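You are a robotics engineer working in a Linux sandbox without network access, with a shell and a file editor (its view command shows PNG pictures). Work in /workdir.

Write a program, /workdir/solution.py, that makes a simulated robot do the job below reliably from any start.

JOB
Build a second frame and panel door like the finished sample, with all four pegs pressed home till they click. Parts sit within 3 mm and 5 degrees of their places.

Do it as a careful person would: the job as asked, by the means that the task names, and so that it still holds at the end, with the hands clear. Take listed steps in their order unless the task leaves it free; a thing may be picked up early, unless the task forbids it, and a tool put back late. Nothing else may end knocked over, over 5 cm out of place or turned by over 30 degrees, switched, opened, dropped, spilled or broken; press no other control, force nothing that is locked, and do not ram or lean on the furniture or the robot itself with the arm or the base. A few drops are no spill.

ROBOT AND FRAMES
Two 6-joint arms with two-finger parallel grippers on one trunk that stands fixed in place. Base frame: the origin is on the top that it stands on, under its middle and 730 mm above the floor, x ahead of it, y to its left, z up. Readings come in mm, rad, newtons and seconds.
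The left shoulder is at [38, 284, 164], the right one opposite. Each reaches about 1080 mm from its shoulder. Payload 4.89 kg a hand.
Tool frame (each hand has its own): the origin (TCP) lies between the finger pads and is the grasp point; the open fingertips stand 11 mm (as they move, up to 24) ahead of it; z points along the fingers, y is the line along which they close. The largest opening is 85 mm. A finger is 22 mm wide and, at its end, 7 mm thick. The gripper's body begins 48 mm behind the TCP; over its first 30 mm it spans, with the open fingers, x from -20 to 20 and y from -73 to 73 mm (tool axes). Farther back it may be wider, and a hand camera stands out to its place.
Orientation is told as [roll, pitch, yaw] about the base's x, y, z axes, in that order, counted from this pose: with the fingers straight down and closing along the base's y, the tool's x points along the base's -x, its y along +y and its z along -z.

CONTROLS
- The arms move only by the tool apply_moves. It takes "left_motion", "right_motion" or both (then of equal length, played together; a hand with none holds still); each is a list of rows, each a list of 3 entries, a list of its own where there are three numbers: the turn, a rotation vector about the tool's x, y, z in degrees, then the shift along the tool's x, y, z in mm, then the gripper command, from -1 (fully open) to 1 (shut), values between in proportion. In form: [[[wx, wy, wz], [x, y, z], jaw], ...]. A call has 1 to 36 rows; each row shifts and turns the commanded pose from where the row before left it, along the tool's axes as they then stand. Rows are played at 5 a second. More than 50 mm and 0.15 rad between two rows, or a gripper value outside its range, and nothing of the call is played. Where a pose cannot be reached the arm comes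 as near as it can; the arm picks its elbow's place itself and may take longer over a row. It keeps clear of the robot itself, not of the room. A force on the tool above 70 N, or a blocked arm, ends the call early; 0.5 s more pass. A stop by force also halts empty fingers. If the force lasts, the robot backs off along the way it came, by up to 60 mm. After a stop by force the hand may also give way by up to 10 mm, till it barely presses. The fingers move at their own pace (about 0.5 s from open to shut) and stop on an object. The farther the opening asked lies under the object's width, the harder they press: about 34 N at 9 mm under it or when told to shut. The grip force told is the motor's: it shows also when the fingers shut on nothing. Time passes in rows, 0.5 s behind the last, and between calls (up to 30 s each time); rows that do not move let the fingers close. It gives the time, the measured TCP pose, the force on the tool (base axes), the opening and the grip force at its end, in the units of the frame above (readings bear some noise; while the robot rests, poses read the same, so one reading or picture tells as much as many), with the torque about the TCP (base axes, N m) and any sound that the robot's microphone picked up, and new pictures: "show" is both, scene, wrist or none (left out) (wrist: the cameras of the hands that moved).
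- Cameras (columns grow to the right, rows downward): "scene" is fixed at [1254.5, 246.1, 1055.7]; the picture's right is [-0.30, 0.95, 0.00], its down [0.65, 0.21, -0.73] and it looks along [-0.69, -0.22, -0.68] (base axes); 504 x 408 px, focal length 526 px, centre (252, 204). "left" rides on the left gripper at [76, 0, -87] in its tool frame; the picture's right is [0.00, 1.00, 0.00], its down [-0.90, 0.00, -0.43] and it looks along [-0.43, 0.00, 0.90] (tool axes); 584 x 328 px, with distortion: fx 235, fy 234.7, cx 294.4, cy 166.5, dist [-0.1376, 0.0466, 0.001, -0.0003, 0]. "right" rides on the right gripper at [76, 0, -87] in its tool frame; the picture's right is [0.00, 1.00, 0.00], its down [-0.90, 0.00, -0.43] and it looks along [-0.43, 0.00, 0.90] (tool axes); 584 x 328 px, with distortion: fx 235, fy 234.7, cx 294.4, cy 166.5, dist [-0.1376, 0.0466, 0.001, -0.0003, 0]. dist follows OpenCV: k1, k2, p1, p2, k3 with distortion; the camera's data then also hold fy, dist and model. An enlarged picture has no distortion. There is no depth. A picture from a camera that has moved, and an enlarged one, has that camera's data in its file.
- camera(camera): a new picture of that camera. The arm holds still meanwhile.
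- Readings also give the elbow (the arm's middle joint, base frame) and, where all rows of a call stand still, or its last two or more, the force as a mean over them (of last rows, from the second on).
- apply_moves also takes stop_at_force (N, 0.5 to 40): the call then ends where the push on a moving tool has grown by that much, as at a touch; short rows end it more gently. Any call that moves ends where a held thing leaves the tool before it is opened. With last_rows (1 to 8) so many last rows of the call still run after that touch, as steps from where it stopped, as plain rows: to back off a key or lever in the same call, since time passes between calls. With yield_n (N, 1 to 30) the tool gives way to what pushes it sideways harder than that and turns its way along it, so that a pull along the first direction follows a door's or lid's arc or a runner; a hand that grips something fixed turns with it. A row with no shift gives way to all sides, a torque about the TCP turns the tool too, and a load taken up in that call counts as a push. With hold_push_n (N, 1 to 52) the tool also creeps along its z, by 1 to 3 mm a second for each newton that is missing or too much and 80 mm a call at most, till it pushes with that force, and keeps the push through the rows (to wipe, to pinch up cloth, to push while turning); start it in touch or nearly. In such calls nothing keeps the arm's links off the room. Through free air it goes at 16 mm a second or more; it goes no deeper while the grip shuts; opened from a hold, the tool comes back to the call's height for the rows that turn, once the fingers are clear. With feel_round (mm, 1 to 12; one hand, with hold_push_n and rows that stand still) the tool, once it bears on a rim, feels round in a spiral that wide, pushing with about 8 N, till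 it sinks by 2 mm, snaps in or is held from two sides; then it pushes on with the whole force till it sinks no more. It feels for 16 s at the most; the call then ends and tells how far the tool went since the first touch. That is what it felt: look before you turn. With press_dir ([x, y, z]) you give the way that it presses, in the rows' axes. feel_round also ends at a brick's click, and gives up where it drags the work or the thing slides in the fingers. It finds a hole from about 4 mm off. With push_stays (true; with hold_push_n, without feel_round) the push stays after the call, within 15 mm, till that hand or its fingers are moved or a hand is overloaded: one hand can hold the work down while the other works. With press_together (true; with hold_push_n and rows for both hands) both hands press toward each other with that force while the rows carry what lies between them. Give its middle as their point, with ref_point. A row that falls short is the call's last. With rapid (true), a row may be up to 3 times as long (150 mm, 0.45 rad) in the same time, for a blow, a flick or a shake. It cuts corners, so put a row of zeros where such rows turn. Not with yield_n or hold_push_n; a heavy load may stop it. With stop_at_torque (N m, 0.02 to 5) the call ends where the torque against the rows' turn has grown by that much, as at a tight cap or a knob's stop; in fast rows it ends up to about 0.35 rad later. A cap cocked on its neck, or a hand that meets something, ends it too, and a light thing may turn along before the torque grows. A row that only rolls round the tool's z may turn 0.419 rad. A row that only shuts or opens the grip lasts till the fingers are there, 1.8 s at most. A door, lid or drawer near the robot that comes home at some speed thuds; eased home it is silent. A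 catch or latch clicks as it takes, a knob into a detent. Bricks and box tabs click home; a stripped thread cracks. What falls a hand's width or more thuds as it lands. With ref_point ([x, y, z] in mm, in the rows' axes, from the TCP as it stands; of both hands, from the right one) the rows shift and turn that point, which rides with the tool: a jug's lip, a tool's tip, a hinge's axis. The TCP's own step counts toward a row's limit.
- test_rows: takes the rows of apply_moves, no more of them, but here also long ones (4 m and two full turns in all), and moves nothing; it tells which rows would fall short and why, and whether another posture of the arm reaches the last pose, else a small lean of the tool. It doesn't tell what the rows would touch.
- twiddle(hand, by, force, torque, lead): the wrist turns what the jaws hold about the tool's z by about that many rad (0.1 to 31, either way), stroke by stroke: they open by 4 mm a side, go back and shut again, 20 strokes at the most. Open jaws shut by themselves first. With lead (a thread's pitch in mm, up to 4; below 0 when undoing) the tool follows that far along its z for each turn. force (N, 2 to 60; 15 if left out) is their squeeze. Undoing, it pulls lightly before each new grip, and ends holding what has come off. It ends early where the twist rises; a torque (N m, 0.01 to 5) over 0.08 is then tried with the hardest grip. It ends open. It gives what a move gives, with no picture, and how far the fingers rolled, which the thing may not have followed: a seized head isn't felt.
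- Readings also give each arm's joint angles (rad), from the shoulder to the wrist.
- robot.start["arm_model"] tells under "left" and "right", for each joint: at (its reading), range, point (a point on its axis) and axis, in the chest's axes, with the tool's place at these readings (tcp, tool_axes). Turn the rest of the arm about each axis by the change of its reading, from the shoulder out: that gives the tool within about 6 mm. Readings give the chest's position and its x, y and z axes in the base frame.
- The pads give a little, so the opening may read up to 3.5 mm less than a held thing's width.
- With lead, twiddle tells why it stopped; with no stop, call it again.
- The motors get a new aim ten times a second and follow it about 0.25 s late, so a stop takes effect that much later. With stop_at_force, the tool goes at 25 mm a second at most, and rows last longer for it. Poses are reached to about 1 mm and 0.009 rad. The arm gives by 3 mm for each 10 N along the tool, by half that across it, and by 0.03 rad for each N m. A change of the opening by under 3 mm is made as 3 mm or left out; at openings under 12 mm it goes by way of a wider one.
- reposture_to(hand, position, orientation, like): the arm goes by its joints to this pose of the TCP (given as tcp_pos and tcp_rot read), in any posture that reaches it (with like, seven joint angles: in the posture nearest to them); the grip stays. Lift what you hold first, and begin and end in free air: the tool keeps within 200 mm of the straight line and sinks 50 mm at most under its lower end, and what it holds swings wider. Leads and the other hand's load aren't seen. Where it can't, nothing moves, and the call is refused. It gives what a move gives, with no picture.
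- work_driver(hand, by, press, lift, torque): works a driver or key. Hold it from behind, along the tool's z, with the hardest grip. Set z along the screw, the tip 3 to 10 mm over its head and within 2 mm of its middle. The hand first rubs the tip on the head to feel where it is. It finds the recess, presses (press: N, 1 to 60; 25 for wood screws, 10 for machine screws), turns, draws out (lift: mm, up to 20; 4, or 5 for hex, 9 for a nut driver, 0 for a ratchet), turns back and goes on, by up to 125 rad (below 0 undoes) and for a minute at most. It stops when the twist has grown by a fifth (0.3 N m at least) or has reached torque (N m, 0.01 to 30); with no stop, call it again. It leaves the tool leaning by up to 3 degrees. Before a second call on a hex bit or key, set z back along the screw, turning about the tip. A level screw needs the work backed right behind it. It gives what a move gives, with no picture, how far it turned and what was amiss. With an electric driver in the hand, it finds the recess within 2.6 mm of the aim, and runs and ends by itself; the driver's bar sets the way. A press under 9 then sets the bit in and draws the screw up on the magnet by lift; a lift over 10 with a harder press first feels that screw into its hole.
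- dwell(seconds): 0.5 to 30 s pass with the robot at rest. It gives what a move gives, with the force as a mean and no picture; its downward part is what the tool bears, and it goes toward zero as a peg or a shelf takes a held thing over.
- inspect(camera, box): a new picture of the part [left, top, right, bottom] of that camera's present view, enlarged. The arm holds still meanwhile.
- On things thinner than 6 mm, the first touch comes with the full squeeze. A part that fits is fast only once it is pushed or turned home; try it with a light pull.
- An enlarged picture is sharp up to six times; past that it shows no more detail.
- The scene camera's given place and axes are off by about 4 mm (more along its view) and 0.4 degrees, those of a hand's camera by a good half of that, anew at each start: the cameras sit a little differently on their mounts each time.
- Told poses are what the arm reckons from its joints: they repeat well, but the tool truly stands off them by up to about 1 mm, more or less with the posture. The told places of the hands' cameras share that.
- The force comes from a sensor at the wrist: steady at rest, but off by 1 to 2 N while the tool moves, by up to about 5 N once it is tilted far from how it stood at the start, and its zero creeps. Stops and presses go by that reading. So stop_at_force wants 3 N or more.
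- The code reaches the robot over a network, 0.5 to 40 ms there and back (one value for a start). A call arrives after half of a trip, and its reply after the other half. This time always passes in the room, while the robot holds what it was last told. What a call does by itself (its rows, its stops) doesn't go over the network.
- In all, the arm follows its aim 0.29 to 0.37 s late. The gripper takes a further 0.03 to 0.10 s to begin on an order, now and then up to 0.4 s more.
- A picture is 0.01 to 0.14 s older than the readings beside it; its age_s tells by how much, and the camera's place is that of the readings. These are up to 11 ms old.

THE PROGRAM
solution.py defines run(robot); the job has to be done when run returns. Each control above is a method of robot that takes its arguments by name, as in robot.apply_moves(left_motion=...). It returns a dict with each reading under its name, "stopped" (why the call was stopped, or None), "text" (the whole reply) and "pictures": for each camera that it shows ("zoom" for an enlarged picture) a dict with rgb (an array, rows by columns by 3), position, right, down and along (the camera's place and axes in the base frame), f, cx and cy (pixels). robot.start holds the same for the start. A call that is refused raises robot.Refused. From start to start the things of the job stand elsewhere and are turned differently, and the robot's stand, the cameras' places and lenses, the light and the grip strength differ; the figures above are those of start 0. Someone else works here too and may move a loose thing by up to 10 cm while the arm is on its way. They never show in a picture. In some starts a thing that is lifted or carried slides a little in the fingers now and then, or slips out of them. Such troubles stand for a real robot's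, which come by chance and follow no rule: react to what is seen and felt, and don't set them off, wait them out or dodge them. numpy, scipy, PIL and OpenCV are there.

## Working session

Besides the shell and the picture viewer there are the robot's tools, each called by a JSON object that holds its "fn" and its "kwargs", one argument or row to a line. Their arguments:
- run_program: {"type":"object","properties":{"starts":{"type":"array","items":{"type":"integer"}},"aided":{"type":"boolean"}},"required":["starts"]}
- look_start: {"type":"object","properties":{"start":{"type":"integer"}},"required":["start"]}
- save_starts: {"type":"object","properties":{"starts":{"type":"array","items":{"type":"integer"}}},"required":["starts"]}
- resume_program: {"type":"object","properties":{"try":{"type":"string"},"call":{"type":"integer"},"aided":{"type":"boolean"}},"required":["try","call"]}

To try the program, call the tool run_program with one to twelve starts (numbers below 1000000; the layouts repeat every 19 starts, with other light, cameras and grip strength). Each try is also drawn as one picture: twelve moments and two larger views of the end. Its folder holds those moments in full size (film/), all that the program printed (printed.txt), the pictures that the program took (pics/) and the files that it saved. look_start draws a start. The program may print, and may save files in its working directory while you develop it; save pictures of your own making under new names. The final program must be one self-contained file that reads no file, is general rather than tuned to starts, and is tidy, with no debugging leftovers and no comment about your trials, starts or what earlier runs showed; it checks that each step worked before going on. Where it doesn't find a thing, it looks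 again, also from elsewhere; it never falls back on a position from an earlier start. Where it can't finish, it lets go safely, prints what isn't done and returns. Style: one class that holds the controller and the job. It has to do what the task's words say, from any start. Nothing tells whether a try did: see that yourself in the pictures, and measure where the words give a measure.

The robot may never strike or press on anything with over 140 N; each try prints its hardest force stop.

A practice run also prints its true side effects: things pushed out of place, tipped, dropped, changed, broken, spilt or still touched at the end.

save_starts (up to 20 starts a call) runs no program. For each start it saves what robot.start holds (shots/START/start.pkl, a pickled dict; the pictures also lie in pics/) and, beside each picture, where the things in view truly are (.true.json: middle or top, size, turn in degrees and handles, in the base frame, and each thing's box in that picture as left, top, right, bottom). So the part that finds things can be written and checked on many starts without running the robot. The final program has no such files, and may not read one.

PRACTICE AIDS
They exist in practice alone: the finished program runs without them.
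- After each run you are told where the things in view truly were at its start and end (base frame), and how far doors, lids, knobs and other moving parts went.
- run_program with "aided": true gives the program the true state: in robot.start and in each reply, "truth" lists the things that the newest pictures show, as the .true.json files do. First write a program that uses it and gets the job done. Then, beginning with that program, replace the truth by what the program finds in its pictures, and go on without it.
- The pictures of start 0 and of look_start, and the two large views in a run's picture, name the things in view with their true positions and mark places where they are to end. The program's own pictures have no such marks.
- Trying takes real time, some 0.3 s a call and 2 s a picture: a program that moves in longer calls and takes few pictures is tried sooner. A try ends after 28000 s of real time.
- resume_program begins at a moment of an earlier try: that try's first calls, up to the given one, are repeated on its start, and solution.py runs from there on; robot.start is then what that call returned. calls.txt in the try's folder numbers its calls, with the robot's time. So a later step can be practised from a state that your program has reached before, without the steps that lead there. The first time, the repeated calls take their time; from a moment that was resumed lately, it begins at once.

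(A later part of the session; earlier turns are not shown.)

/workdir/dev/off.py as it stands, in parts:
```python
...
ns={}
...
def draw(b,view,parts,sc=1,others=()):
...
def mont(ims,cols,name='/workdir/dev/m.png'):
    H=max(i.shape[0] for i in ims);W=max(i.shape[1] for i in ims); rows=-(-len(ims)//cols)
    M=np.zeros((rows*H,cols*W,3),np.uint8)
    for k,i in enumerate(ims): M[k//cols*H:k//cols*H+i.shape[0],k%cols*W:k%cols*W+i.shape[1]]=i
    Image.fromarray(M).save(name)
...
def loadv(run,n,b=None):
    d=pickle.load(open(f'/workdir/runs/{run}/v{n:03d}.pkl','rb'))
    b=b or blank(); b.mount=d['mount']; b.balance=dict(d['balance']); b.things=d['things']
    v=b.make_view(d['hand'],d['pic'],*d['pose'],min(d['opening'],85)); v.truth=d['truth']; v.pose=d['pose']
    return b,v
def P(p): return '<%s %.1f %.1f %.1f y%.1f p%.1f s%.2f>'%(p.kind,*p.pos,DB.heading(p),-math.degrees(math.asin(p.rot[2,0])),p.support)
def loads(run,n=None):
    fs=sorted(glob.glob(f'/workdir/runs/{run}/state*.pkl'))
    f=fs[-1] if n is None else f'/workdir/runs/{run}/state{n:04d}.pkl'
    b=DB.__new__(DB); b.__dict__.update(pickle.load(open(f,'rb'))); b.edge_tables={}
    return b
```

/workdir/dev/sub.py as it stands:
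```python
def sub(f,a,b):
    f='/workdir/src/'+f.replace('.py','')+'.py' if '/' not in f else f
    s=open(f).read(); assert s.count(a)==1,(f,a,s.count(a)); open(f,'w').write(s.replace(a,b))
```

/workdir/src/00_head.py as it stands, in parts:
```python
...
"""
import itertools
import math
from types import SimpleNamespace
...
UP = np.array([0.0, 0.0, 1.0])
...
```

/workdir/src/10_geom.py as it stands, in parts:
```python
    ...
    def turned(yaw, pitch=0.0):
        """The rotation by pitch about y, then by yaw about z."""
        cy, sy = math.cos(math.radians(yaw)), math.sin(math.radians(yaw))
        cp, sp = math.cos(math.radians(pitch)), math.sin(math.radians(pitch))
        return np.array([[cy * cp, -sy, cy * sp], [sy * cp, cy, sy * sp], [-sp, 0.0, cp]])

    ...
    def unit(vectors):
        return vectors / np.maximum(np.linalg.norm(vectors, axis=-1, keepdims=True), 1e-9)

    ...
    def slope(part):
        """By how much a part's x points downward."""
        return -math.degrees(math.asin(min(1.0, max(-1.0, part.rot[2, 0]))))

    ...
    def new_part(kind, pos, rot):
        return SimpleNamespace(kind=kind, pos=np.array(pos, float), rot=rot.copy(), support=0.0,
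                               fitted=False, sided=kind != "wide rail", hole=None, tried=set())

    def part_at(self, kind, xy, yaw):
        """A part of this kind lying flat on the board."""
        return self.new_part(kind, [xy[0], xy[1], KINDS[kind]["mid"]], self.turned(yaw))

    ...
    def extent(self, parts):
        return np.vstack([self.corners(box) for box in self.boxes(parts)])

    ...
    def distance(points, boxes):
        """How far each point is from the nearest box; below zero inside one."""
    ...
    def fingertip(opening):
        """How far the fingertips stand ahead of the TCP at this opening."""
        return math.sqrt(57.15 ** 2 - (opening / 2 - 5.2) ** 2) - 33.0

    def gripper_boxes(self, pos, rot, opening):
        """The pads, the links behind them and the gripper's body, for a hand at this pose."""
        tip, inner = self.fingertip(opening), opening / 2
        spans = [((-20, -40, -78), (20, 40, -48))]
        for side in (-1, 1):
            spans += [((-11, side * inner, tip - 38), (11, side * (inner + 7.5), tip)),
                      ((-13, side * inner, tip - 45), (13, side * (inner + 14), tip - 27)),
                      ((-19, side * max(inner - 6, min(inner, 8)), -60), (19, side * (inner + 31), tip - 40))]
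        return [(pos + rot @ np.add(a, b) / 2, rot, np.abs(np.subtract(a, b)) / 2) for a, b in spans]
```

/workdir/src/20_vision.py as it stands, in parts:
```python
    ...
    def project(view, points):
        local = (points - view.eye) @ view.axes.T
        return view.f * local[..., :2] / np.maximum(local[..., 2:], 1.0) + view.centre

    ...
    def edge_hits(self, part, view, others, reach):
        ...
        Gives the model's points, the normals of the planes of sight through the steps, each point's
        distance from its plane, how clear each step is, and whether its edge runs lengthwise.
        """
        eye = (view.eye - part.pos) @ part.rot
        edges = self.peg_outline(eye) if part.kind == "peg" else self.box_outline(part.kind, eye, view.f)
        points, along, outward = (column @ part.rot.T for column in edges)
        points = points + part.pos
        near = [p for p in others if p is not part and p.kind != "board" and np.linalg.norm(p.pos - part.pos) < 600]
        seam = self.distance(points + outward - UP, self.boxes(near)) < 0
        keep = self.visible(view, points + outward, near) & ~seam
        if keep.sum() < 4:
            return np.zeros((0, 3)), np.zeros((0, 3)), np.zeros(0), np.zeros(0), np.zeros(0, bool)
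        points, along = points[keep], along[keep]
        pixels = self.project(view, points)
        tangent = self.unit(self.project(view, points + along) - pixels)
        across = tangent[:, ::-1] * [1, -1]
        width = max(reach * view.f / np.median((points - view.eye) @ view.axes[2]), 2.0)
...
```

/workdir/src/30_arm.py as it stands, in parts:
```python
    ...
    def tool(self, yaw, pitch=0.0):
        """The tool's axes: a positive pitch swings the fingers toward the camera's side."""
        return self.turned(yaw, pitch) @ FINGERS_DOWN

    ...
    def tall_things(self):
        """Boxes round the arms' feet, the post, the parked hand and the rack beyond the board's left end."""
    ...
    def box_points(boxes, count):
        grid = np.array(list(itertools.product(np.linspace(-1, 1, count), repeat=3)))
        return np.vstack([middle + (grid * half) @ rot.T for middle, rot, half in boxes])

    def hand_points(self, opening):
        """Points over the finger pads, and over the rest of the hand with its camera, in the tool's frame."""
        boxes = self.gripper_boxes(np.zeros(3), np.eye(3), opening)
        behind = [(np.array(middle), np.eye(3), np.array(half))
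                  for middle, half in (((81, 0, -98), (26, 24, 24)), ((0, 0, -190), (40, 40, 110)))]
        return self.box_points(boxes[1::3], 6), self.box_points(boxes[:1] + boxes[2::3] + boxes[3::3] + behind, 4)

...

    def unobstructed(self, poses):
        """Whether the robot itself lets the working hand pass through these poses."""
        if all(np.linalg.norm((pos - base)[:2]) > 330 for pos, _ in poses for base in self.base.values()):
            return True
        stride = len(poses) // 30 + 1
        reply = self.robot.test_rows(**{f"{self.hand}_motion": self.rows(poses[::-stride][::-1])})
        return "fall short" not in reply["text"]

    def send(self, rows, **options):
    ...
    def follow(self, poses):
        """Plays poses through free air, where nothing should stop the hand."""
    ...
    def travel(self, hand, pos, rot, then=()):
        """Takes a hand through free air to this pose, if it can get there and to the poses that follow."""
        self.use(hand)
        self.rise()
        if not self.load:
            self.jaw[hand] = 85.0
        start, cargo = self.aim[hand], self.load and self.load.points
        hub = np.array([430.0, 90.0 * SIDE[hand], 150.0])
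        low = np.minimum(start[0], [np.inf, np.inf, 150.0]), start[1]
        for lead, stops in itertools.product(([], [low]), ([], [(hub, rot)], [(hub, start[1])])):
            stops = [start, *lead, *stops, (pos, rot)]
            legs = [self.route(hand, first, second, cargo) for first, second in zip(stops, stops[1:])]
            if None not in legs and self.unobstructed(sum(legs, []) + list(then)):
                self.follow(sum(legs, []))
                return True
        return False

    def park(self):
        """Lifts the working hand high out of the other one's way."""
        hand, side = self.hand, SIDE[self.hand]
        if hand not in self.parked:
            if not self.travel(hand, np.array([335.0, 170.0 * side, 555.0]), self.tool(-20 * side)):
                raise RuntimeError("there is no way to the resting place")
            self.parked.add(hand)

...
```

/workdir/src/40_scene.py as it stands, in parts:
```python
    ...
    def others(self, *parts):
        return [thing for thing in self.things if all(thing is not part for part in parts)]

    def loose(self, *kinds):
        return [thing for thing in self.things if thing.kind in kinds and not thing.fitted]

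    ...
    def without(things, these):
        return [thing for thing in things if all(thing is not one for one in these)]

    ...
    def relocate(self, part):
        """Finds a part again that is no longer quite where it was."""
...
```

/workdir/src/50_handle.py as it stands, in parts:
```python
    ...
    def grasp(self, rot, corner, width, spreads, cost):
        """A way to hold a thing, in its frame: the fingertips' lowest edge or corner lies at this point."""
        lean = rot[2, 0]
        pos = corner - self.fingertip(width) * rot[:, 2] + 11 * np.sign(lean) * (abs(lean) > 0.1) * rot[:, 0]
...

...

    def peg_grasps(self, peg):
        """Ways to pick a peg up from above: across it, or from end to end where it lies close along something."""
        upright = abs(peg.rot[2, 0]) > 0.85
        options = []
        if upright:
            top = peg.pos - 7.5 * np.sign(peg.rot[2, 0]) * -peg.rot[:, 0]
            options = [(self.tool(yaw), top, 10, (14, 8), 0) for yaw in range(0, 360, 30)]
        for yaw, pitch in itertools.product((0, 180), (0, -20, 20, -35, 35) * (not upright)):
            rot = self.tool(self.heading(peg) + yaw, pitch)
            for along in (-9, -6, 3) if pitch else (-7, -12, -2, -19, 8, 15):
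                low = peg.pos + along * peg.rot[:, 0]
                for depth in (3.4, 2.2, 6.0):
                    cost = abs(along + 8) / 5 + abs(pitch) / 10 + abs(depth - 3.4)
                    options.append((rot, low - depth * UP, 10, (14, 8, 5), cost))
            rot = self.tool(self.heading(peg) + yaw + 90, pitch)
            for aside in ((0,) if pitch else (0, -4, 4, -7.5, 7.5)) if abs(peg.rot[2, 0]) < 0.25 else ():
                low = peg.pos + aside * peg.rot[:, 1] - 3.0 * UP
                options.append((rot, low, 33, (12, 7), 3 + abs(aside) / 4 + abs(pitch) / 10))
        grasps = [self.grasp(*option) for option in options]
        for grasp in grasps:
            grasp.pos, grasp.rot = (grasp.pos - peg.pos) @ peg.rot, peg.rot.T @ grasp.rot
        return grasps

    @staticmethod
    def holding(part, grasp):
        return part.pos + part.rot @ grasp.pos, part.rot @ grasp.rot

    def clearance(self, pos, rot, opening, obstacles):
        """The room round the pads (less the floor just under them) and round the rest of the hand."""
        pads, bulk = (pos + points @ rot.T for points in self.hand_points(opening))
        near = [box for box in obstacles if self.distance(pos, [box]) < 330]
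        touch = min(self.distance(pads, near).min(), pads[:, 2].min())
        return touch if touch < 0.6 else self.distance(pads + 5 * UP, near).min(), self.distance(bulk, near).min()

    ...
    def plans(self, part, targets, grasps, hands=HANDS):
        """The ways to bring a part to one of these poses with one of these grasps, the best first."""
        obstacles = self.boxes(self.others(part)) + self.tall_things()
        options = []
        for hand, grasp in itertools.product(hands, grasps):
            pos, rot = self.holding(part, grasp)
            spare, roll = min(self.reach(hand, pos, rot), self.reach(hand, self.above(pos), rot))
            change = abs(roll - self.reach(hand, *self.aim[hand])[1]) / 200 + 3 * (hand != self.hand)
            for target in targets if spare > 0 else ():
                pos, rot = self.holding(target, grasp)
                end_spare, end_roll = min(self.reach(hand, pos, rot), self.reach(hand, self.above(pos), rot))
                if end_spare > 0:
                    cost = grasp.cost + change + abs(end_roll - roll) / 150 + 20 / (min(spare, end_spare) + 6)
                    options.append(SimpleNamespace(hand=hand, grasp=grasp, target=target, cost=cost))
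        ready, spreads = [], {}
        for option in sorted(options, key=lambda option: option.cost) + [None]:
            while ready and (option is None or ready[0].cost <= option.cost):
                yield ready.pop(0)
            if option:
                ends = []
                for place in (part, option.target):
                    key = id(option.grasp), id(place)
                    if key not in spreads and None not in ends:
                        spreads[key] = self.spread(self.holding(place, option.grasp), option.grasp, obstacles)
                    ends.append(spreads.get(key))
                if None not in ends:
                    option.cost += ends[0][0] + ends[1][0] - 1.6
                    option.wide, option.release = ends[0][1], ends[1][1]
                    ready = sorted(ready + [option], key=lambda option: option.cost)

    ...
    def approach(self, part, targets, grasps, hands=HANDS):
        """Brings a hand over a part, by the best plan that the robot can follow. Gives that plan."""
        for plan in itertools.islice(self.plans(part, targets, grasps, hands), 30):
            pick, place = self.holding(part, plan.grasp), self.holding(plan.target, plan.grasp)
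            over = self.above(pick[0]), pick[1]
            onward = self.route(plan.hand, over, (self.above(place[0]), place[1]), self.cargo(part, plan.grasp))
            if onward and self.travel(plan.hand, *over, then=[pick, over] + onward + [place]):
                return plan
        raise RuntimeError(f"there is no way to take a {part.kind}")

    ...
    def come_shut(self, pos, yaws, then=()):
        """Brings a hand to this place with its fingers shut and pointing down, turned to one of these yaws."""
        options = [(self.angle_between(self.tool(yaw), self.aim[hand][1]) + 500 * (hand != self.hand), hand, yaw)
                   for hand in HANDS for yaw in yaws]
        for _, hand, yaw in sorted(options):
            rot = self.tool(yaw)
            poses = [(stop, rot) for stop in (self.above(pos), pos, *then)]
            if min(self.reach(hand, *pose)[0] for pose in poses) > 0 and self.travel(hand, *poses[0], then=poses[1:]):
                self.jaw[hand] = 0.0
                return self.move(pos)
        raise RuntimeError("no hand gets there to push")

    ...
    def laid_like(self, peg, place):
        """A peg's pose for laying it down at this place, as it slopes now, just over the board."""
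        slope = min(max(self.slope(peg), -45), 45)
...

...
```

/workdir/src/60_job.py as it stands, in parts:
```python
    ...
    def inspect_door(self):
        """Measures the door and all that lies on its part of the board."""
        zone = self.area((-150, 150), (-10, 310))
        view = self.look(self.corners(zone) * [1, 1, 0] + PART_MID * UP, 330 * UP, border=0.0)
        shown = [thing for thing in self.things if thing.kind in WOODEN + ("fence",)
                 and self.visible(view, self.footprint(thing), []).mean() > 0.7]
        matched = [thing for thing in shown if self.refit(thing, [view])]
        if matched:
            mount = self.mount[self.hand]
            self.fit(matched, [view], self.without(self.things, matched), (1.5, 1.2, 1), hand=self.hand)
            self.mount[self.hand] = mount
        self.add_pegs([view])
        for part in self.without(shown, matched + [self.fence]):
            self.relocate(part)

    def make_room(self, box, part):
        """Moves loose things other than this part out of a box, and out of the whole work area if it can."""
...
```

```bash
cd /workdir && cat dev/hooks.py dev/mk.sh dev/off.py dev/sub.py dev/sm.sh dev/lg.sh dev/pegs.py; ls runs | tail -20
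```

```text
# ---------------------------------------------------------------- DEV HOOKS
import pickle as _pk, time as _time, traceback as _tb, io as _io, base64 as _b64, os as _os
_D=SimpleNamespace(n=0,calls=0,depth=0,t0=_time.time(),log=None,truth={},b=None)
def _log(*a):
    if _D.log is None: _D.log=open('log.txt','w')
    print('%4d %5.0f'%(_D.calls,_time.time()-_D.t0),'  '*_D.depth,*a,file=_D.log,flush=True)
def _f(x):
    if isinstance(x,SimpleNamespace):
        if hasattr(x,'kind'):
            tl=math.degrees(math.acos(max(-1,min(1,x.rot[2,2]))))
            return '<%s %.1f %.1f %.1f y%.1f%s s%.2f>'%(x.kind,*x.pos,DoorBuilder.heading(x),' t%.1f'%(-math.degrees(math.asin(x.rot[2,0])) if x.kind=='peg' else tl) if tl>.3 else '',x.support)
        if hasattr(x,'grasp'): return '<plan %s g%s w%s wide%s rel%s c%.1f>'%(x.hand,_f(x.grasp.pos),x.grasp.width,x.wide,x.release,x.cost)
        if hasattr(x,'told_eye'): return '<v%d f%.0f>'%(getattr(x,'n',-1),x.f)
        return '<ns>'
    if isinstance(x,np.ndarray):
        if x.shape==(3,3): return 'R(%.1f,%.1f)'%(math.degrees(math.atan2(-x[0,1],x[1,1])),math.degrees(math.atan2(x[2,0],-x[2,2])))
        return '['+' '.join('%.1f'%v for v in x)+']' if x.ndim==1 and len(x)<7 else 'A%s'%(x.shape,)
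    if isinstance(x,float): return '%.2f'%x
    if isinstance(x,(list,tuple)): return '('+' '.join(_f(v) for v in x[:5])+')'
    if callable(x): return 'fn'
    return str(x)
def _wrap(name,pre=True,post=None):
    fn=getattr(DoorBuilder,name)
    def w(self,*a,**k):
        if pre: _log(name,*map(_f,a),*['%s=%s'%(q,_f(v)) for q,v in k.items()])
        _D.depth+=1
        try: r=fn(self,*a,**k)
        except RuntimeError as e:
            if not getattr(e,'seen',0): e.seen=1; _log('!!',e)
            raise
        finally: _D.depth-=1
        if post: post(self,r,*a,**k)
        return r
    setattr(DoorBuilder,name,w)
def _state(self,name):
    d={k:v for k,v in self.__dict__.items() if k not in('robot','edge_tables','reply')}
    _pk.dump(d,open(name,'wb'))
def _snap(self,r,*a,**k):
    _D.n+=1; r.n=_D.n
    _pk.dump(dict(pic=_D.pic,hand=self.hand,pose=self.pose(self.hand),opening=self.opening(),things=self.things,mount=self.mount,balance=self.balance,truth=_D.pt),open('v%03d.pkl'%_D.n,'wb'))
    _log('snap',_D.n,self.hand,'eye',_f(r.eye),'f%.0f'%r.f)
def _feel(self,r,*a,**k):
    h=self.hand; _log('feel',_f(a[0]),int(a[1]),'ok' if r else 'STOP',_f(self.pose(h)[0]-a[0]),'F',_f(np.array(self.reply[h+'_wrist_force'])))
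def _truth(p):
    nm={'stile':'stile','wide rail':'wide','narrow rail':'narrow','panel':'raised','peg':'dark peg'}.get(p.kind,'?')
    c=[t for t in _D.pt or [] if nm in t['name']]
    if not c: return ''
    t=min(c,key=lambda t:np.linalg.norm(t['centre']-p.pos)); return 'd%s y%d'%(_f(p.pos-t['centre']),t['yaw'])+(' t%d'%t['tilt'] if t['tilt'] not in(0,86) else '')
for _n in 'calibrate search_pegs relocate take bring_over carry put_aside make_room clear_pegs slide shove fit_part stand_peg shift_peg insert_peg press_peg let_go park inspect_door'.split(): _wrap(_n)
_wrap('snap',False,_snap); _wrap('feel',False,_feel)
_wrap('survey',True,lambda s,r:[_log(' ',_f(t),_truth(t)) for t in s.things])
_wrap('calibrate',False,lambda s,r,*a:_log('mount',s.hand,np.round(s.mount[s.hand][:3],2),np.round(np.degrees(s.mount[s.hand][3:]),3)))
_wrap('approach',False,lambda s,r,*a:_log('approach',_f(r),*map(_f,s.aim[s.hand])))
_wrap('confirm',False,lambda s,r,p:_log('confirm',r,_f(p),_truth(p)))
_wrap('examine_peg',True,lambda s,r,p,*a:_log('examined',_f(p),_truth(p)))
_wrap('relocate',False,lambda s,r,p:_log('relocated',_f(p),_truth(p)))
_wrap('find_groove',True,lambda s,r,p:_log('groove',p.sided,_f(p),_truth(p)))
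_wrap('groove_contrast',False,lambda s,r,*a:_log('contrast',_f(r)))
_wrap('check_load',False,lambda s,r,p:_log('load slid',_f(float(r)),*([_f(p.grasp.pos),_f(p.grasp.rot)] if r>3 else [])))
_wrap('set_jaw',False,lambda s,r,w:_log('jaw',_f(float(w)),s.opening(),'F',s.reply[s.hand+'_wrist_force']))
_wrap('trim',False,lambda s,r,p,R:_log('trim err',_f(s.pose(s.hand)[0]-p),_f(s.angle_between(s.pose(s.hand)[1],R))))
_wrap('inspect_door',False,lambda s,r:_log('door',*['%s:%s'%(k[:6],_f(np.array(s.misfit(p,k))) if k!='first stile' else _f(p)+_truth(p)) for k,p in s.door.items()]))
_wrap('misfit',False,lambda s,r,p,k:_tb.extract_stack()[-3].name=='fit_part' and _log('misfit',k,_f(np.array(r))))
_wrap('unobstructed',False,lambda s,r,p:r or _log('obstructed',_D.text[:300]))
_wrap('travel',False,lambda s,r,h,p,R,**k:r or _log('no travel',h,_f(p),_f(R)))
_wrap('tenon_offsets',False,lambda s,r:_log('tenons',_f(r)))
_wrap('choose',False,lambda s,r,*a:_log('choose',_f(r)))
_ns=DoorBuilder.next_step
def _next(self):
    _state(self,'state%04d.pkl'%_D.calls); _log('=== STEP, state saved')
    return _ns(self)
DoorBuilder.next_step=_next
class _Spy:
    def __init__(s,r): s.r=r; s.start=r.start; s.Refused=r.Refused
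    def __getattr__(s,name):
        def call(**k):
            r=getattr(s.r,name)(**k); _D.calls+=1; _D.text=r['text']
            if name=='inspect': _D.pic=r['pictures']['zoom']; _D.pt=r.get('truth')
            if name=='apply_moves':
                ex=[l[:(60 if l.startswith('stopped in') else 200)] for l in r['text'].split('\n') if l.strip() and not ('changed by as much' in l) and not l.startswith(('left_','right_','chest','t:','left j','right j'))]
                if ex or 'hold_push_n' in k: _log('  robot:',ex,*([k['hold_push_n'],r[_D.b.hand+'_tcp_pos'][2]] if 'hold_push_n' in k else []))
            return r
        return call
def run(robot):
    spy=_Spy(robot); _D.pt=None
    try:
        if 'arm_model' in robot.start and 'STATE' not in globals():
            b=_D.b=DoorBuilder(spy)
        else:
            b=_D.b=DoorBuilder.__new__(DoorBuilder); b.__dict__.update(_pk.loads(_b64.b64decode(STATE[1])))
            b.clicks=0; b.__dict__.setdefault('standing',None); [(t.__dict__.setdefault('hole',None),t.__dict__.setdefault('tried',set())) for t in b.things]; b.robot=spy; b.edge_tables={}; b.reply=robot.dwell(seconds=.5); _D.calls=STATE[0]+1; b.resumed=True
        _main(b)
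    except Exception:
        _log(_tb.format_exc()); print(_tb.format_exc()[-900:])
    print('real %.0f s, calls %d, pics %d'%(_time.time()-_D.t0,_D.calls,_D.n))
def _main(b): b.build()
#!/bin/bash
# dev/mk.sh [state.pkl] : builds solution.py with the dev hooks
cd /workdir
cat src/*.py dev/hooks.py > solution.py
if [ -n "$1" ]; then python3 - "$1" >> solution.py <<'P'
import sys,base64,re
f=sys.argv[1]; print('STATE=(%d,%r)'%(int(re.findall(r'state(\d+)',f)[0]),base64.b64encode(open(f,'rb').read())))
P
sed -i 's/^        self.hand = "left"$/        if not hasattr(self,"resumed"): self.hand = "left"; self.use("right")/; /^        self.use("right")$/d; s/lost, setbacks = True, 0/lost, setbacks = not hasattr(self,"resumed"), 0/' solution.py
fi
python3 -m py_compile solution.py
import pickle,numpy as np,cv2,glob,time,sys,math
from PIL import Image
ns={}
exec(compile(''.join(open(f).read() for f in sorted(glob.glob('/workdir/src/*.py'))),'all','exec'),ns)
DB=ns['DoorBuilder']; KINDS=ns['KINDS']; UP=ns['UP']
H=('left','right')
def blank():
    b=DB.__new__(DB); b.balance={h:np.zeros(3,np.float32) for h in H}; b.mount={h:np.zeros(6) for h in H}; b.edge_tables={}; b.bias={h:np.zeros(3) for h in H}
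    return b
def draw(b,view,parts,sc=1,others=()):
    im=cv2.resize(np.clip(view.rgb,0,255).astype(np.uint8),None,fx=sc,fy=sc,interpolation=cv2.INTER_CUBIC)
    for p in parts:
        P,N,g,c,_=b.edge_hits(p,view,list(parts)+list(others),1.5)
        grain=np.linalg.norm(p.pos-view.eye)/view.f
        for q,gg,cc in zip(b.project(view,P),g,c):
            col=(0,255,0) if cc>.5 and abs(gg)<max(.6,1.3*grain) else (255,0,255)
            cv2.circle(im,tuple(int(round(x)) for x in (q+.5)*sc-.5),1,col,-1)
    m=cv2.resize(view.clear,None,fx=sc,fy=sc)==0; im[m]=im[m]//2+np.array([60,0,0],np.uint8)
    return im
def mont(ims,cols,name='/workdir/dev/m.png'):
    H=max(i.shape[0] for i in ims);W=max(i.shape[1] for i in ims); rows=-(-len(ims)//cols)
    M=np.zeros((rows*H,cols*W,3),np.uint8)
    for k,i in enumerate(ims): M[k//cols*H:k//cols*H+i.shape[0],k%cols*W:k%cols*W+i.shape[1]]=i
    Image.fromarray(M).save(name)
NAME={'stile':'stile','wide rail':'wide','narrow rail':'narrow','panel':'raised','sample':'sample','block':'peg block','peg':'dark peg','board':'parts board'}
def survey(i):
    b=blank(); D=pickle.load(open(f'/workdir/dev/data/s{i}.pkl','rb'))
    return b,[b.make_view(d['hand'],d['pic'],*d['pose'],85) for d in D]
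def loadv(run,n,b=None):
    d=pickle.load(open(f'/workdir/runs/{run}/v{n:03d}.pkl','rb'))
    b=b or blank(); b.mount=d['mount']; b.balance=dict(d['balance']); b.things=d['things']
    v=b.make_view(d['hand'],d['pic'],*d['pose'],min(d['opening'],85)); v.truth=d['truth']; v.pose=d['pose']
    return b,v
def P(p): return '<%s %.1f %.1f %.1f y%.1f p%.1f s%.2f>'%(p.kind,*p.pos,DB.heading(p),-math.degrees(math.asin(p.rot[2,0])),p.support)
def loads(run,n=None):
    fs=sorted(glob.glob(f'/workdir/runs/{run}/state*.pkl'))
    f=fs[-1] if n is None else f'/workdir/runs/{run}/state{n:04d}.pkl'
    b=DB.__new__(DB); b.__dict__.update(pickle.load(open(f,'rb'))); b.edge_tables={}
    return b
def sub(f,a,b):
    f='/workdir/src/'+f.replace('.py','')+'.py' if '/' not in f else f
    s=open(f).read(); assert s.count(a)==1,(f,a,s.count(a)); open(f,'w').write(s.replace(a,b))
#!/bin/bash
# dev/sm.sh NNN : one-screen summary of every try of a run
for d in /workdir/runs/$1_*; do echo "== $(basename $d) snaps $(grep -c 'heard: snap' $d/log.txt) thuds $(grep -c 'thud' $d/log.txt) $(tail -1 $d/printed.txt)"; grep -E '!!|Traceback|Error' $d/log.txt | sed -E 's/^ *([0-9]+) +[0-9]+ +/  \1 /; s/a move was stopped: stopped in //; s/; the commanded.*//' | cut -c1-110 | uniq | head -${N:-12}; grep 'Not done' $d/printed.txt; done
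#!/bin/bash
# dev/lg.sh [run [from to]] : compact log; with a call range, all lines of it
d=/workdir/runs/$1; [ -d $d ] || d=$(ls -d /workdir/runs/$1* | tail -1)
if [ -n "$2" ]; then awk -v a=$2 -v b=$3 '$1>=a && $1<=b' $d/log.txt | grep -v -E ' relocate <| examine_peg <| take <| bring_over '
else grep -v -E "${X:-zzzz}| snap | relocate <| examine_peg <| take <| trim err| jaw | approach | confirm True| make_room| inspect_door| STEP| bring_over | fit_part | find_groove| no travel| park| let_go| feel .* 5 ok| put_aside" $d/log.txt; fi | sed -E 's/^ *([0-9]+) +[0-9]+ +/\1 /; s/ fn//g; s/ s0.00//g; s/ 22.0 y/ y/g' | cut -c1-${W:-150}
import pickle,numpy as np
BY={0:-100,3:-100,4:-100,7:-100,14:-100,15:50}
for i in range(19):
    try: D=pickle.load(open(f'/workdir/dev/data/s{i}.pkl','rb'))
    except Exception as e: print(i,e); continue
    seen={}
    for d in D:
        for t in d.get('truth') or []:
            if 'dark peg' in t['name'] or 'peg block' in t['name']: seen[tuple(t['centre'])]=t
    by=BY.get(i,0)
    print(i,by,' '.join('%s(%d,%d,z%d y%d t%d)'%('B' if 'block' in t['name'] else '',c[0]-232,c[1]-by+172,c[2],t['yaw'],t['tilt']) for c,t in seen.items() if 'block' not in t['name'] or abs(c[0]-232)>1))
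018_start13
019_start13
020_start13
021_start0
021_start1
021_start13
021_start2
022_start0
023_start0
024_start0
025_start0
026_start1
026_start13
026_start15
026_start3
026_start4
026_start9
027_start4
028_start13
029_start8
```

```bash
cd /workdir && for r in 026_start9 026_start15; do echo == $r; grep -n -B12 "is not where" runs/$r/log.txt | cut -c1-220 | head -60; done
```

```text
== 026_start9
472- 430   597      feel [453.2 203.5 38.4] 5 ok [0.8 -0.2 -0.7] F [0.3 0.3 0.9]
473- 431   599      feel [453.2 192.2 38.4] 10 STOP [0.3 6.2 -0.8] F [0.6 2.0 0.6]
474- 433   600      inspect_door
475- 436   606        snap 109 right eye [362.5 100.7 350.4] f313
476- 436   606    door first :<stile 361.9 -18.2 22.0 y-0.0 s0.84>d[-0.1 -0.2 0.0] y90 middle:[-0.6 0.2] near r:[0.3 0.3] far ra:[-1.0 0.2] far pa:[-0.7 0.3] near p:[-0.9 0.5]
477- 436   606    misfit second stile [-0.1 0.3]
478- 436   606  === STEP, state saved
479- 436   606    inspect_door
480- 438   608      snap 110 right eye [362.6 100.8 350.3] f313
481- 438   608        relocate <wide rail 475.5 72.2 22.0 y90.1 s0.55>
482- 440   610          snap 111 right eye [496.5 36.3 371.4] f330
483- 442   611          snap 112 right eye [496.6 116.9 370.9] f329
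484: 442   613          !! a wide rail is not where it was seen
--
542- 485   656    <board 359.5 -0.7 5.5 y-0.1 s0.55> 
543- 485   656    <fence 360.4 -48.6 13.5 y-0.1 s1.00> 
544- 485   656    <peg 193.9 -152.2 15.8 y-59.8 t3.0 s0.72> d[0.9 -0.2 0.8] y-136
545- 485   656    <peg 239.3 400.2 15.8 y-179.7 t3.0 s1.00> d[46.3 552.2 0.8] y-136
546- 485   656    <peg 206.2 -225.5 16.5 y-106.4 t-2.1 s0.69> d[0.2 -0.5 1.5] y157
547- 485   656    <peg 269.1 -234.2 15.8 y90.5 t3.0 s0.88> d[1.1 -1.2 0.8] y166
548- 485   656  === STEP, state saved
549- 485   656    inspect_door
550- 487   660      snap 132 right eye [365.0 99.4 348.9] f313
551- 487   660        relocate <narrow rail 361.5 72.0 22.0 y-90.1 s0.50>
552- 489   662          snap 133 right eye [384.6 35.5 368.8] f329
553- 491   663          snap 134 right eye [384.0 116.0 368.4] f328
554: 491   663          !! a narrow rail is not where it was seen
== 026_start15
407- 369   541      feel [451.2 253.7 38.4] 5 ok [0.3 -0.4 0.5] F [0.1 0.0 0.3]
408- 370   543      feel [451.2 242.3 38.4] 10 STOP [0.3 6.2 0.2] F [0.3 1.4 0.5]
409- 372   545      inspect_door
410- 374   548        snap 93 right eye [412.8 153.0 351.6] f347
411- 374   548    door first :<stile 360.7 33.2 22.0 y-0.1 s1.00>d[-1.3 1.2 0.0] y90 middle:[-1.2 0.3] near r:[-0.9 0.4] far ra:[-0.9 0.7] near p:[-3.4 0.6] far pa:[0.4 0.4]
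412- 374   548    misfit second stile [0.7 0.2]
413- 374   548  === STEP, state saved
414- 374   548    inspect_door
415- 376   549      snap 94 right eye [411.9 154.2 351.4] f346
416- 376   549        relocate <narrow rail 361.0 123.5 22.0 y-90.1 s0.54>
417- 378   551          snap 95 right eye [382.2 85.0 371.4] f329
418- 380   552          snap 96 right eye [382.5 165.1 371.7] f329
419: 380   552          !! a narrow rail is not where it was seen
--
742- 715   955    <board 359.6 50.0 5.5 y0.1 s0.20> 
743- 715   955    <fence 361.2 1.7 13.5 y0.1 s1.00> 
744- 715   955    <peg 247.5 207.7 31.3 y120.0 t90.0 s1.00> d[0.5 1.7 1.3] y106
745- 715   955    <peg 474.1 40.4 31.2 y180.0 t90.0 s1.00> d[227.1 0.4 1.2] y-105
746- 715   955    <peg 246.4 41.2 30.7 y-120.0 t90.0 s1.00> d[-0.6 1.2 0.7] y-105
747- 715   955    <peg 261.0 -128.5 15.8 y62.7 t3.0 s0.90> d[-1.0 2.5 0.8] y-5
748- 715   955  === STEP, state saved
749- 715   955    inspect_door
750- 717   958      snap 175 right eye [411.8 152.6 350.2] f346
751- 717   958        relocate <narrow rail 360.6 123.5 22.0 y-89.9 s0.52>
752- 719   959          snap 176 right eye [381.6 85.1 370.4] f327
753- 721   960          snap 177 right eye [381.7 165.6 370.9] f328
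754: 721   960          !! a narrow rail is not where it was seen
```

```bash
cd /workdir && cat > /tmp/a.py <<'E'
import sys; sys.path.insert(0,'dev')
from off import *
ims=[]
for run,n in (('026_start9',110),('026_start15',94)):
    b,v=loadv(run,n)
    parts=[t for t in b.things if t.kind in ns['WOODEN']]
    im=draw(b,v,parts,2,[t for t in b.things if t.kind not in ns['WOODEN']])
    px=b.project(v,b.extent(parts))*2
    x0,y0=np.maximum(px.min(0).astype(int)-20,0); x1,y1=px.max(0).astype(int)+20
    ims.append(im[y0:y1,x0:x1])
    print([P(p) for p in parts])
mont(ims,2)
E
python3 /tmp/a.py
```

```text
['<stile 362.0 164.6 22.0 y179.9 p-0.0 s1.00>', '<stile 361.9 -18.2 22.0 y-0.0 p0.0 s0.84>', '<wide rail 475.5 72.2 22.0 y90.1 p0.0 s1.00>', '<wide rail 248.7 73.6 22.0 y-90.1 p-0.0 s1.00>', '<narrow rail 362.0 72.6 22.0 y-90.1 p-0.0 s1.00>', '<panel 417.5 72.6 22.0 y-90.2 p0.0 s1.00>', '<panel 306.6 72.4 22.0 y-90.3 p0.0 s1.00>']
['<stile 361.2 216.9 22.0 y179.9 p-0.0 s1.00>', '<stile 360.7 33.2 22.0 y-0.1 p0.0 s1.00>', '<wide rail 247.6 124.1 22.0 y-90.2 p-0.0 s0.79>', '<wide rail 475.0 123.7 22.0 y89.8 p0.0 s1.00>', '<narrow rail 361.0 123.5 22.0 y-90.1 p-0.0 s0.79>', '<panel 305.8 121.4 22.0 y90.0 p-0.0 s0.68>', '<panel 416.7 125.1 22.0 y89.9 p-0.0 s1.00>']
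```

View /workdir/dev/m.png

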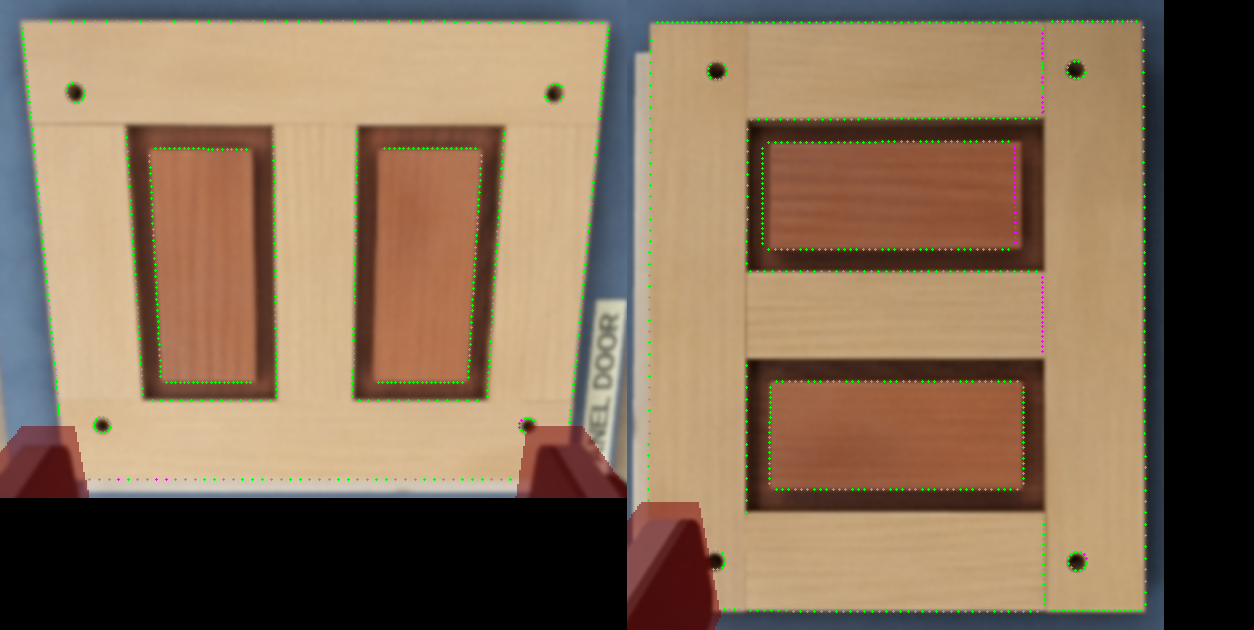

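```bash
cd /workdir && cp -r src dev/src_bak_029 && cat > /tmp/e.py <<'E'
import sys; sys.path.insert(0,'/workdir/dev')
from sub import sub
s=open('/workdir/src/10_geom.py').read()
i=s.index('    def gripper_boxes')
s=s[:i]+'''    @classmethod
    def gripper_boxes(cls, pos, rot, opening):
        """For a hand at this pose: both pads, both their backs, then the links and the body."""
        tip, inner = cls.fingertip(opening), opening / 2
        half_hand = [((-11, inner, tip - 38), (11, inner + 7, tip)),
                     ((-7.5, inner + 7, tip - 38), (7.5, inner + 13.3, tip - 6)),
                     ((-14, inner, tip - 46), (14, inner + 16, tip - 36)),
                     ((-19, max(inner - 6, min(inner, 8)), -60), (19, inner + 36, tip - 42)),
                     ((-20, 0, -78), (20, 62 + inner / 4, -50))]
        return [(pos + rot @ (np.add(low, high) / 2 * [1, side, 1]), rot, np.subtract(high, low) / 2)
                for low, high in half_hand for side in (-1, 1)]
'''
open('/workdir/src/10_geom.py','w').write(s)
sub('00_head','import itertools\n','import functools\nimport itertools\n')
sub('30_arm','''    def hand_points(self, opening):
        """Points over the finger pads, and over the rest of the hand with its camera, in the tool's frame."""
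        boxes = self.gripper_boxes(np.zeros(3), np.eye(3), opening)
''','''    @classmethod
    @functools.lru_cache(maxsize=64)
    def hand_points(cls, opening):
        """Points over the fingers, and over the rest of the hand with its camera, in the tool's frame."""
        boxes = cls.gripper_boxes(np.zeros(3), np.eye(3), opening)
''')
sub('30_arm','return self.box_points(boxes[1::3], 6), self.box_points(boxes[:1] + boxes[2::3] + boxes[3::3] + behind, 4)','return cls.box_points(boxes[:4], 5), cls.box_points(boxes[4:] + behind, 4)')
sub('30_arm','''    def unobstructed(self, poses):
        """Whether the robot itself lets the working hand pass through these poses."""
        if all(np.linalg.norm((pos - base)[:2]) > 330 for pos, _ in poses for base in self.base.values()):
            return True
        stride = len(poses) // 30 + 1
        reply = self.robot.test_rows(**{f"{self.hand}_motion": self.rows(poses[::-stride][::-1])})
        return "fall short" not in reply["text"]
''','''    def unobstructed(self, legs):
        """Whether the robot itself lets the working hand pass through these lists of poses."""
        poses = sum(legs, [])
        if all(np.linalg.norm((pos - base)[:2]) > 330 for pos, _ in poses for base in self.base.values()):
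            return True
        stride = len(poses) // (36 - len(legs)) + 1
        rows = self.rows([pose for leg in legs for pose in leg[::-stride][::-1]])
        return "fall short" not in self.robot.test_rows(**{f"{self.hand}_motion": rows})["text"]
''')
sub('30_arm','if it can get there and to the poses that follow."""','if it can get there and along the legs that follow."""')
sub('30_arm','self.unobstructed(sum(legs, []) + list(then))','self.unobstructed(legs + list(then))')
sub('30_arm','np.array([335.0, 170.0 * side, 555.0]), self.tool(-20 * side)','np.array([190.0, 90.0 * side, 640.0]), self.tool(-47 * side)')
sub('50_handle','then=[pick, over] + onward + [place]','then=[[pick], [over], onward, [place]]')
sub('50_handle','self.travel(hand, *poses[0], then=poses[1:])','self.travel(hand, *poses[0], then=[[pose] for pose in poses[1:]])')
sub('20_vision','seam = self.distance(points + outward - UP, self.boxes(near)) < 0','seam = self.distance(points + outward * [2.5, 2.5, 1] - UP, self.boxes(near)) < 0')
sub('60_job','''        for part in self.without(shown, matched + [self.fence]):
            self.relocate(part)
''','''        for part in self.without(shown, matched + [self.fence]):
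            if not (part.fitted and part.support > 0.4):
                self.relocate(part)
''')
E
python3 /tmp/e.py && python3 dev/pegs.py
```

```text
0 -100 (-8,125,z18 y-147 t100) (-23,232,z15 y114 t86) (28,154,z15 y-110 t86) (29,214,z15 y119 t86)
1 0 (-37,-96,z15 y87 t86) (-42,-126,z15 y171 t86) (0,54,z31 y-15 t0) (7,-86,z15 y-121 t86)
2 0 (38,-6,z15 y-138 t86) (43,-68,z15 y-145 t86) (-30,-59,z15 y146 t86) (-82,-119,z5 y78 t86)
3 -100 (-28,-48,z15 y-166 t86) (34,275,z15 y-81 t86) (-69,14,z5 y17 t86) (75,143,z18 y81 t98)
4 -100 (-32,75,z15 y124 t86) (-60,-14,z10 y-147 t64) (-38,-77,z15 y-158 t86) (-21,357,z15 y-135 t86)
5 0 (-43,-36,z14 y97 t90) (34,-21,z15 y-7 t86) (-13,99,z15 y-177 t86) (-79,228,z5 y-13 t86)
6 0 (-41,166,z15 y-93 t84) (-35,48,z15 y171 t86) (-52,-71,z12 y-152 t53) (-72,-103,z5 y88 t86)
7 -100 (6,203,z15 y78 t86) (-38,-7,z15 y-86 t85) (-33,61,z15 y138 t86) (-73,213,z5 y0 t86)
8 0 (-8,209,z15 y116 t86) (-53,107,z5 y-172 t86) (57,210,z15 y180 t86) (-44,-143,z15 y-31 t86)
9 0 (36,-61,z15 y166 t86) (-26,-53,z15 y157 t86) (-39,20,z15 y-136 t86) (-18,284,z15 y168 t86)
10 0 (43,100,z15 y-116 t86) (-13,138,z15 y127 t86) (-36,67,z15 y113 t86) (55,215,z15 y132 t86)
11 0 (23,-56,z15 y169 t86) (-38,-90,z15 y-115 t86) (38,16,z15 y-160 t86) (-82,33,z5 y146 t86)
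12 0 (-38,68,z15 y166 t86) (29,-103,z15 y-114 t86) (-37,-35,z15 y-176 t86) (35,25,z15 y-8 t86)
13 0 (35,228,z15 y111 t86) (-35,24,z15 y-100 t86) (35,9,z15 y-115 t86) (9,303,z15 y-136 t86)
14 -100 (38,36,z15 y-146 t86) (29,-26,z15 y138 t86) (-13,265,z15 y-125 t86) (-60,73,z5 y-157 t86)
15 50 (47,163,z15 y-97 t86) (8,-83,z15 y-104 t86) (30,-9,z15 y-5 t86) (-74,-109,z5 y4 t86)
16 0 (49,79,z15 y106 t86) (-25,-27,z15 y166 t86) (-16,85,z15 y148 t86) (3,265,z15 y143 t86)
17 0 (44,59,z15 y-124 t86) (-28,-74,z15 y-148 t86) (22,-95,z15 y170 t86) (-11,258,z15 y90 t86)
18 0 (-41,228,z15 y74 t85) (42,-24,z15 y156 t86) (35,238,z15 y113 t86) (36,267,z15 y-131 t86)
```

```bash
cd /workdir && cat > /tmp/e.py <<'E'
import sys; sys.path.insert(0,'/workdir/dev')
from sub import sub
s=open('/workdir/src/50_handle.py').read()
i=s.index('    def peg_grasps'); j=s.index('    @staticmethod\n    def holding')
s=s[:i]+'''    def peg_grasps(self, peg):
        """Ways to pick a peg up from above: across it, or from end to end where it lies close along something."""
        heading, ways = self.heading(peg), []
        if abs(peg.rot[2, 0]) > 0.85:
            top = peg.pos + 7.5 * np.sign(peg.rot[2, 0]) * peg.rot[:, 0]
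            ways = [self.grasp(self.tool(yaw), top, 10, (14, 8), 0) for yaw in range(0, 360, 30)]
        else:
            for yaw, pitch, skew in itertools.product((0, 180), (0, -20, 20, -35, 35, -48, 48), (0, -14, 14)):
                rot, cost = self.tool(heading + yaw + skew, pitch), abs(pitch) / 10 + abs(skew) / 4
                for along, depth in itertools.product((-9, -6, 3, 9) if pitch else (-7, -12, -2, -19, 8, 15, 19),
                                                      (3.4, 2.2, 6.0) if self.slope(peg) != 3 else (3.4, 2.2)):
                    ways.append(self.grasp(rot, peg.pos + along * peg.rot[:, 0] - depth * UP, 10,
                                           (14, 9) if skew else (14, 8, 5), cost + abs(along + 8) / 5 + abs(depth - 3.4)))
        if abs(peg.rot[2, 0]) < 0.25:
            for yaw, pitch, skew in itertools.product((90, 270), (0, -20, 20, -35, 35, -48, 48), (0, -10, 10, -20, 20)):
                rot, cost = self.tool(heading + yaw + skew, pitch), 3 + abs(pitch) / 10 + abs(skew) / 6
                for aside in (0, -2.5, 2.5) if pitch else (0, -4, 4, -6, 6, -7.5, 7.5):
                    low = peg.pos + aside * self.unit(rot[:, 0] * [1, 1, 0]) - 3.0 * UP
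                    ways.append(self.grasp(rot, low, 33, (12, 7), cost + abs(aside) / 4))
        for way in ways:
            way.pos, way.rot = (way.pos - peg.pos) @ peg.rot, peg.rot.T @ way.rot
        return ways

'''+s[j:]
open('/workdir/src/50_handle.py','w').write(s)
sub('50_handle','''        obstacles = self.boxes(self.others(part)) + self.tall_things()
        options = []''','''        obstacles = self.obstacles(part)
        options = []''')
sub('50_handle','''    def clearance(self''','''    def obstacles(self, part):
        """Boxes round all that a hand must keep off while it handles this part."""
        boxes = self.boxes(self.others(part)) + self.tall_things()
        for sample in self.loose("sample"):
            boxes += [(sample.pos + sample.rot @ [x, y, 0], sample.rot, np.array([5, 5, 26]))
                      for x in (-113.5, 113.5) for y in (-83, 83)]
        return boxes

    def clearance(self''')
E
python3 /tmp/e.py
cat > dev/cov.py <<'E'
import sys; sys.path.insert(0,'/workdir/dev')
from off import *
import random
rng=np.random.default_rng(int(sys.argv[1]) if len(sys.argv)>1 else 0)
b=loads('026_start13'); b.failures=[]
by0=b.board.pos[1]
things=[t for t in b.things if t.kind!='peg']
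bad=0;N=0;tt=0;costs=[]
for k in range(int(sys.argv[2]) if len(sys.argv)>2 else 300):
    by=rng.choice([0,0,0,-100,50])
    for t in things+[b.board]*(not any(t is b.board for t in things)): t.pos=t.pos+[0,by-by0,0]
    by0=by
    b.things=list(things); b.hand='right'; b.parked={'left'}
    b.aim['left']=(np.array([190,90,640.]),b.tool(-47)); b.aim['right']=(np.array([350,-100,150.]),b.tool(0))
    while True:
        x,y,h=rng.uniform(148,310),by-172+rng.uniform(-143,100),rng.uniform(-180,180)
        z=15.8 if x>185 else 4.8
        p=b.new_part('peg',[x,y,z],b.turned(h,3))
        pts=p.pos+np.outer(np.linspace(-12,12,7),p.rot[:,0])
        if x>185 and pts[:,0].min()<178: continue
        if b.distance(pts,b.boxes([t for t in things if t.kind!='board' or x<185])).min()>5.05: break
    b.things.append(p)
    t0=time.time()
    tgt=b.laid_like(p,b.part_at('peg',[390,by-188],180))
    pl=next(b.plans(p,[tgt],b.peg_grasps(p)),None); tt+=time.time()-t0; N+=1
    if pl: costs.append(pl.cost)
    else:
        bad+=1; print('none by',by,'rel',round(x-232),round(y-by+172),'h',round(h),'z',z,'gap %.1f'%(b.distance(pts,b.boxes([t for t in things if t.kind!='board' or x<185])).min()-5),'%.1fs'%(time.time()-t0))
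print(bad,N,tt/N,np.percentile(costs,[10,50,75,90,97]))
E
python3 dev/cov.py
```

```text
0 300 0.1841096822420756 [1.44758211 4.34413706 5.89467755 7.7973142  9.80824704]
```

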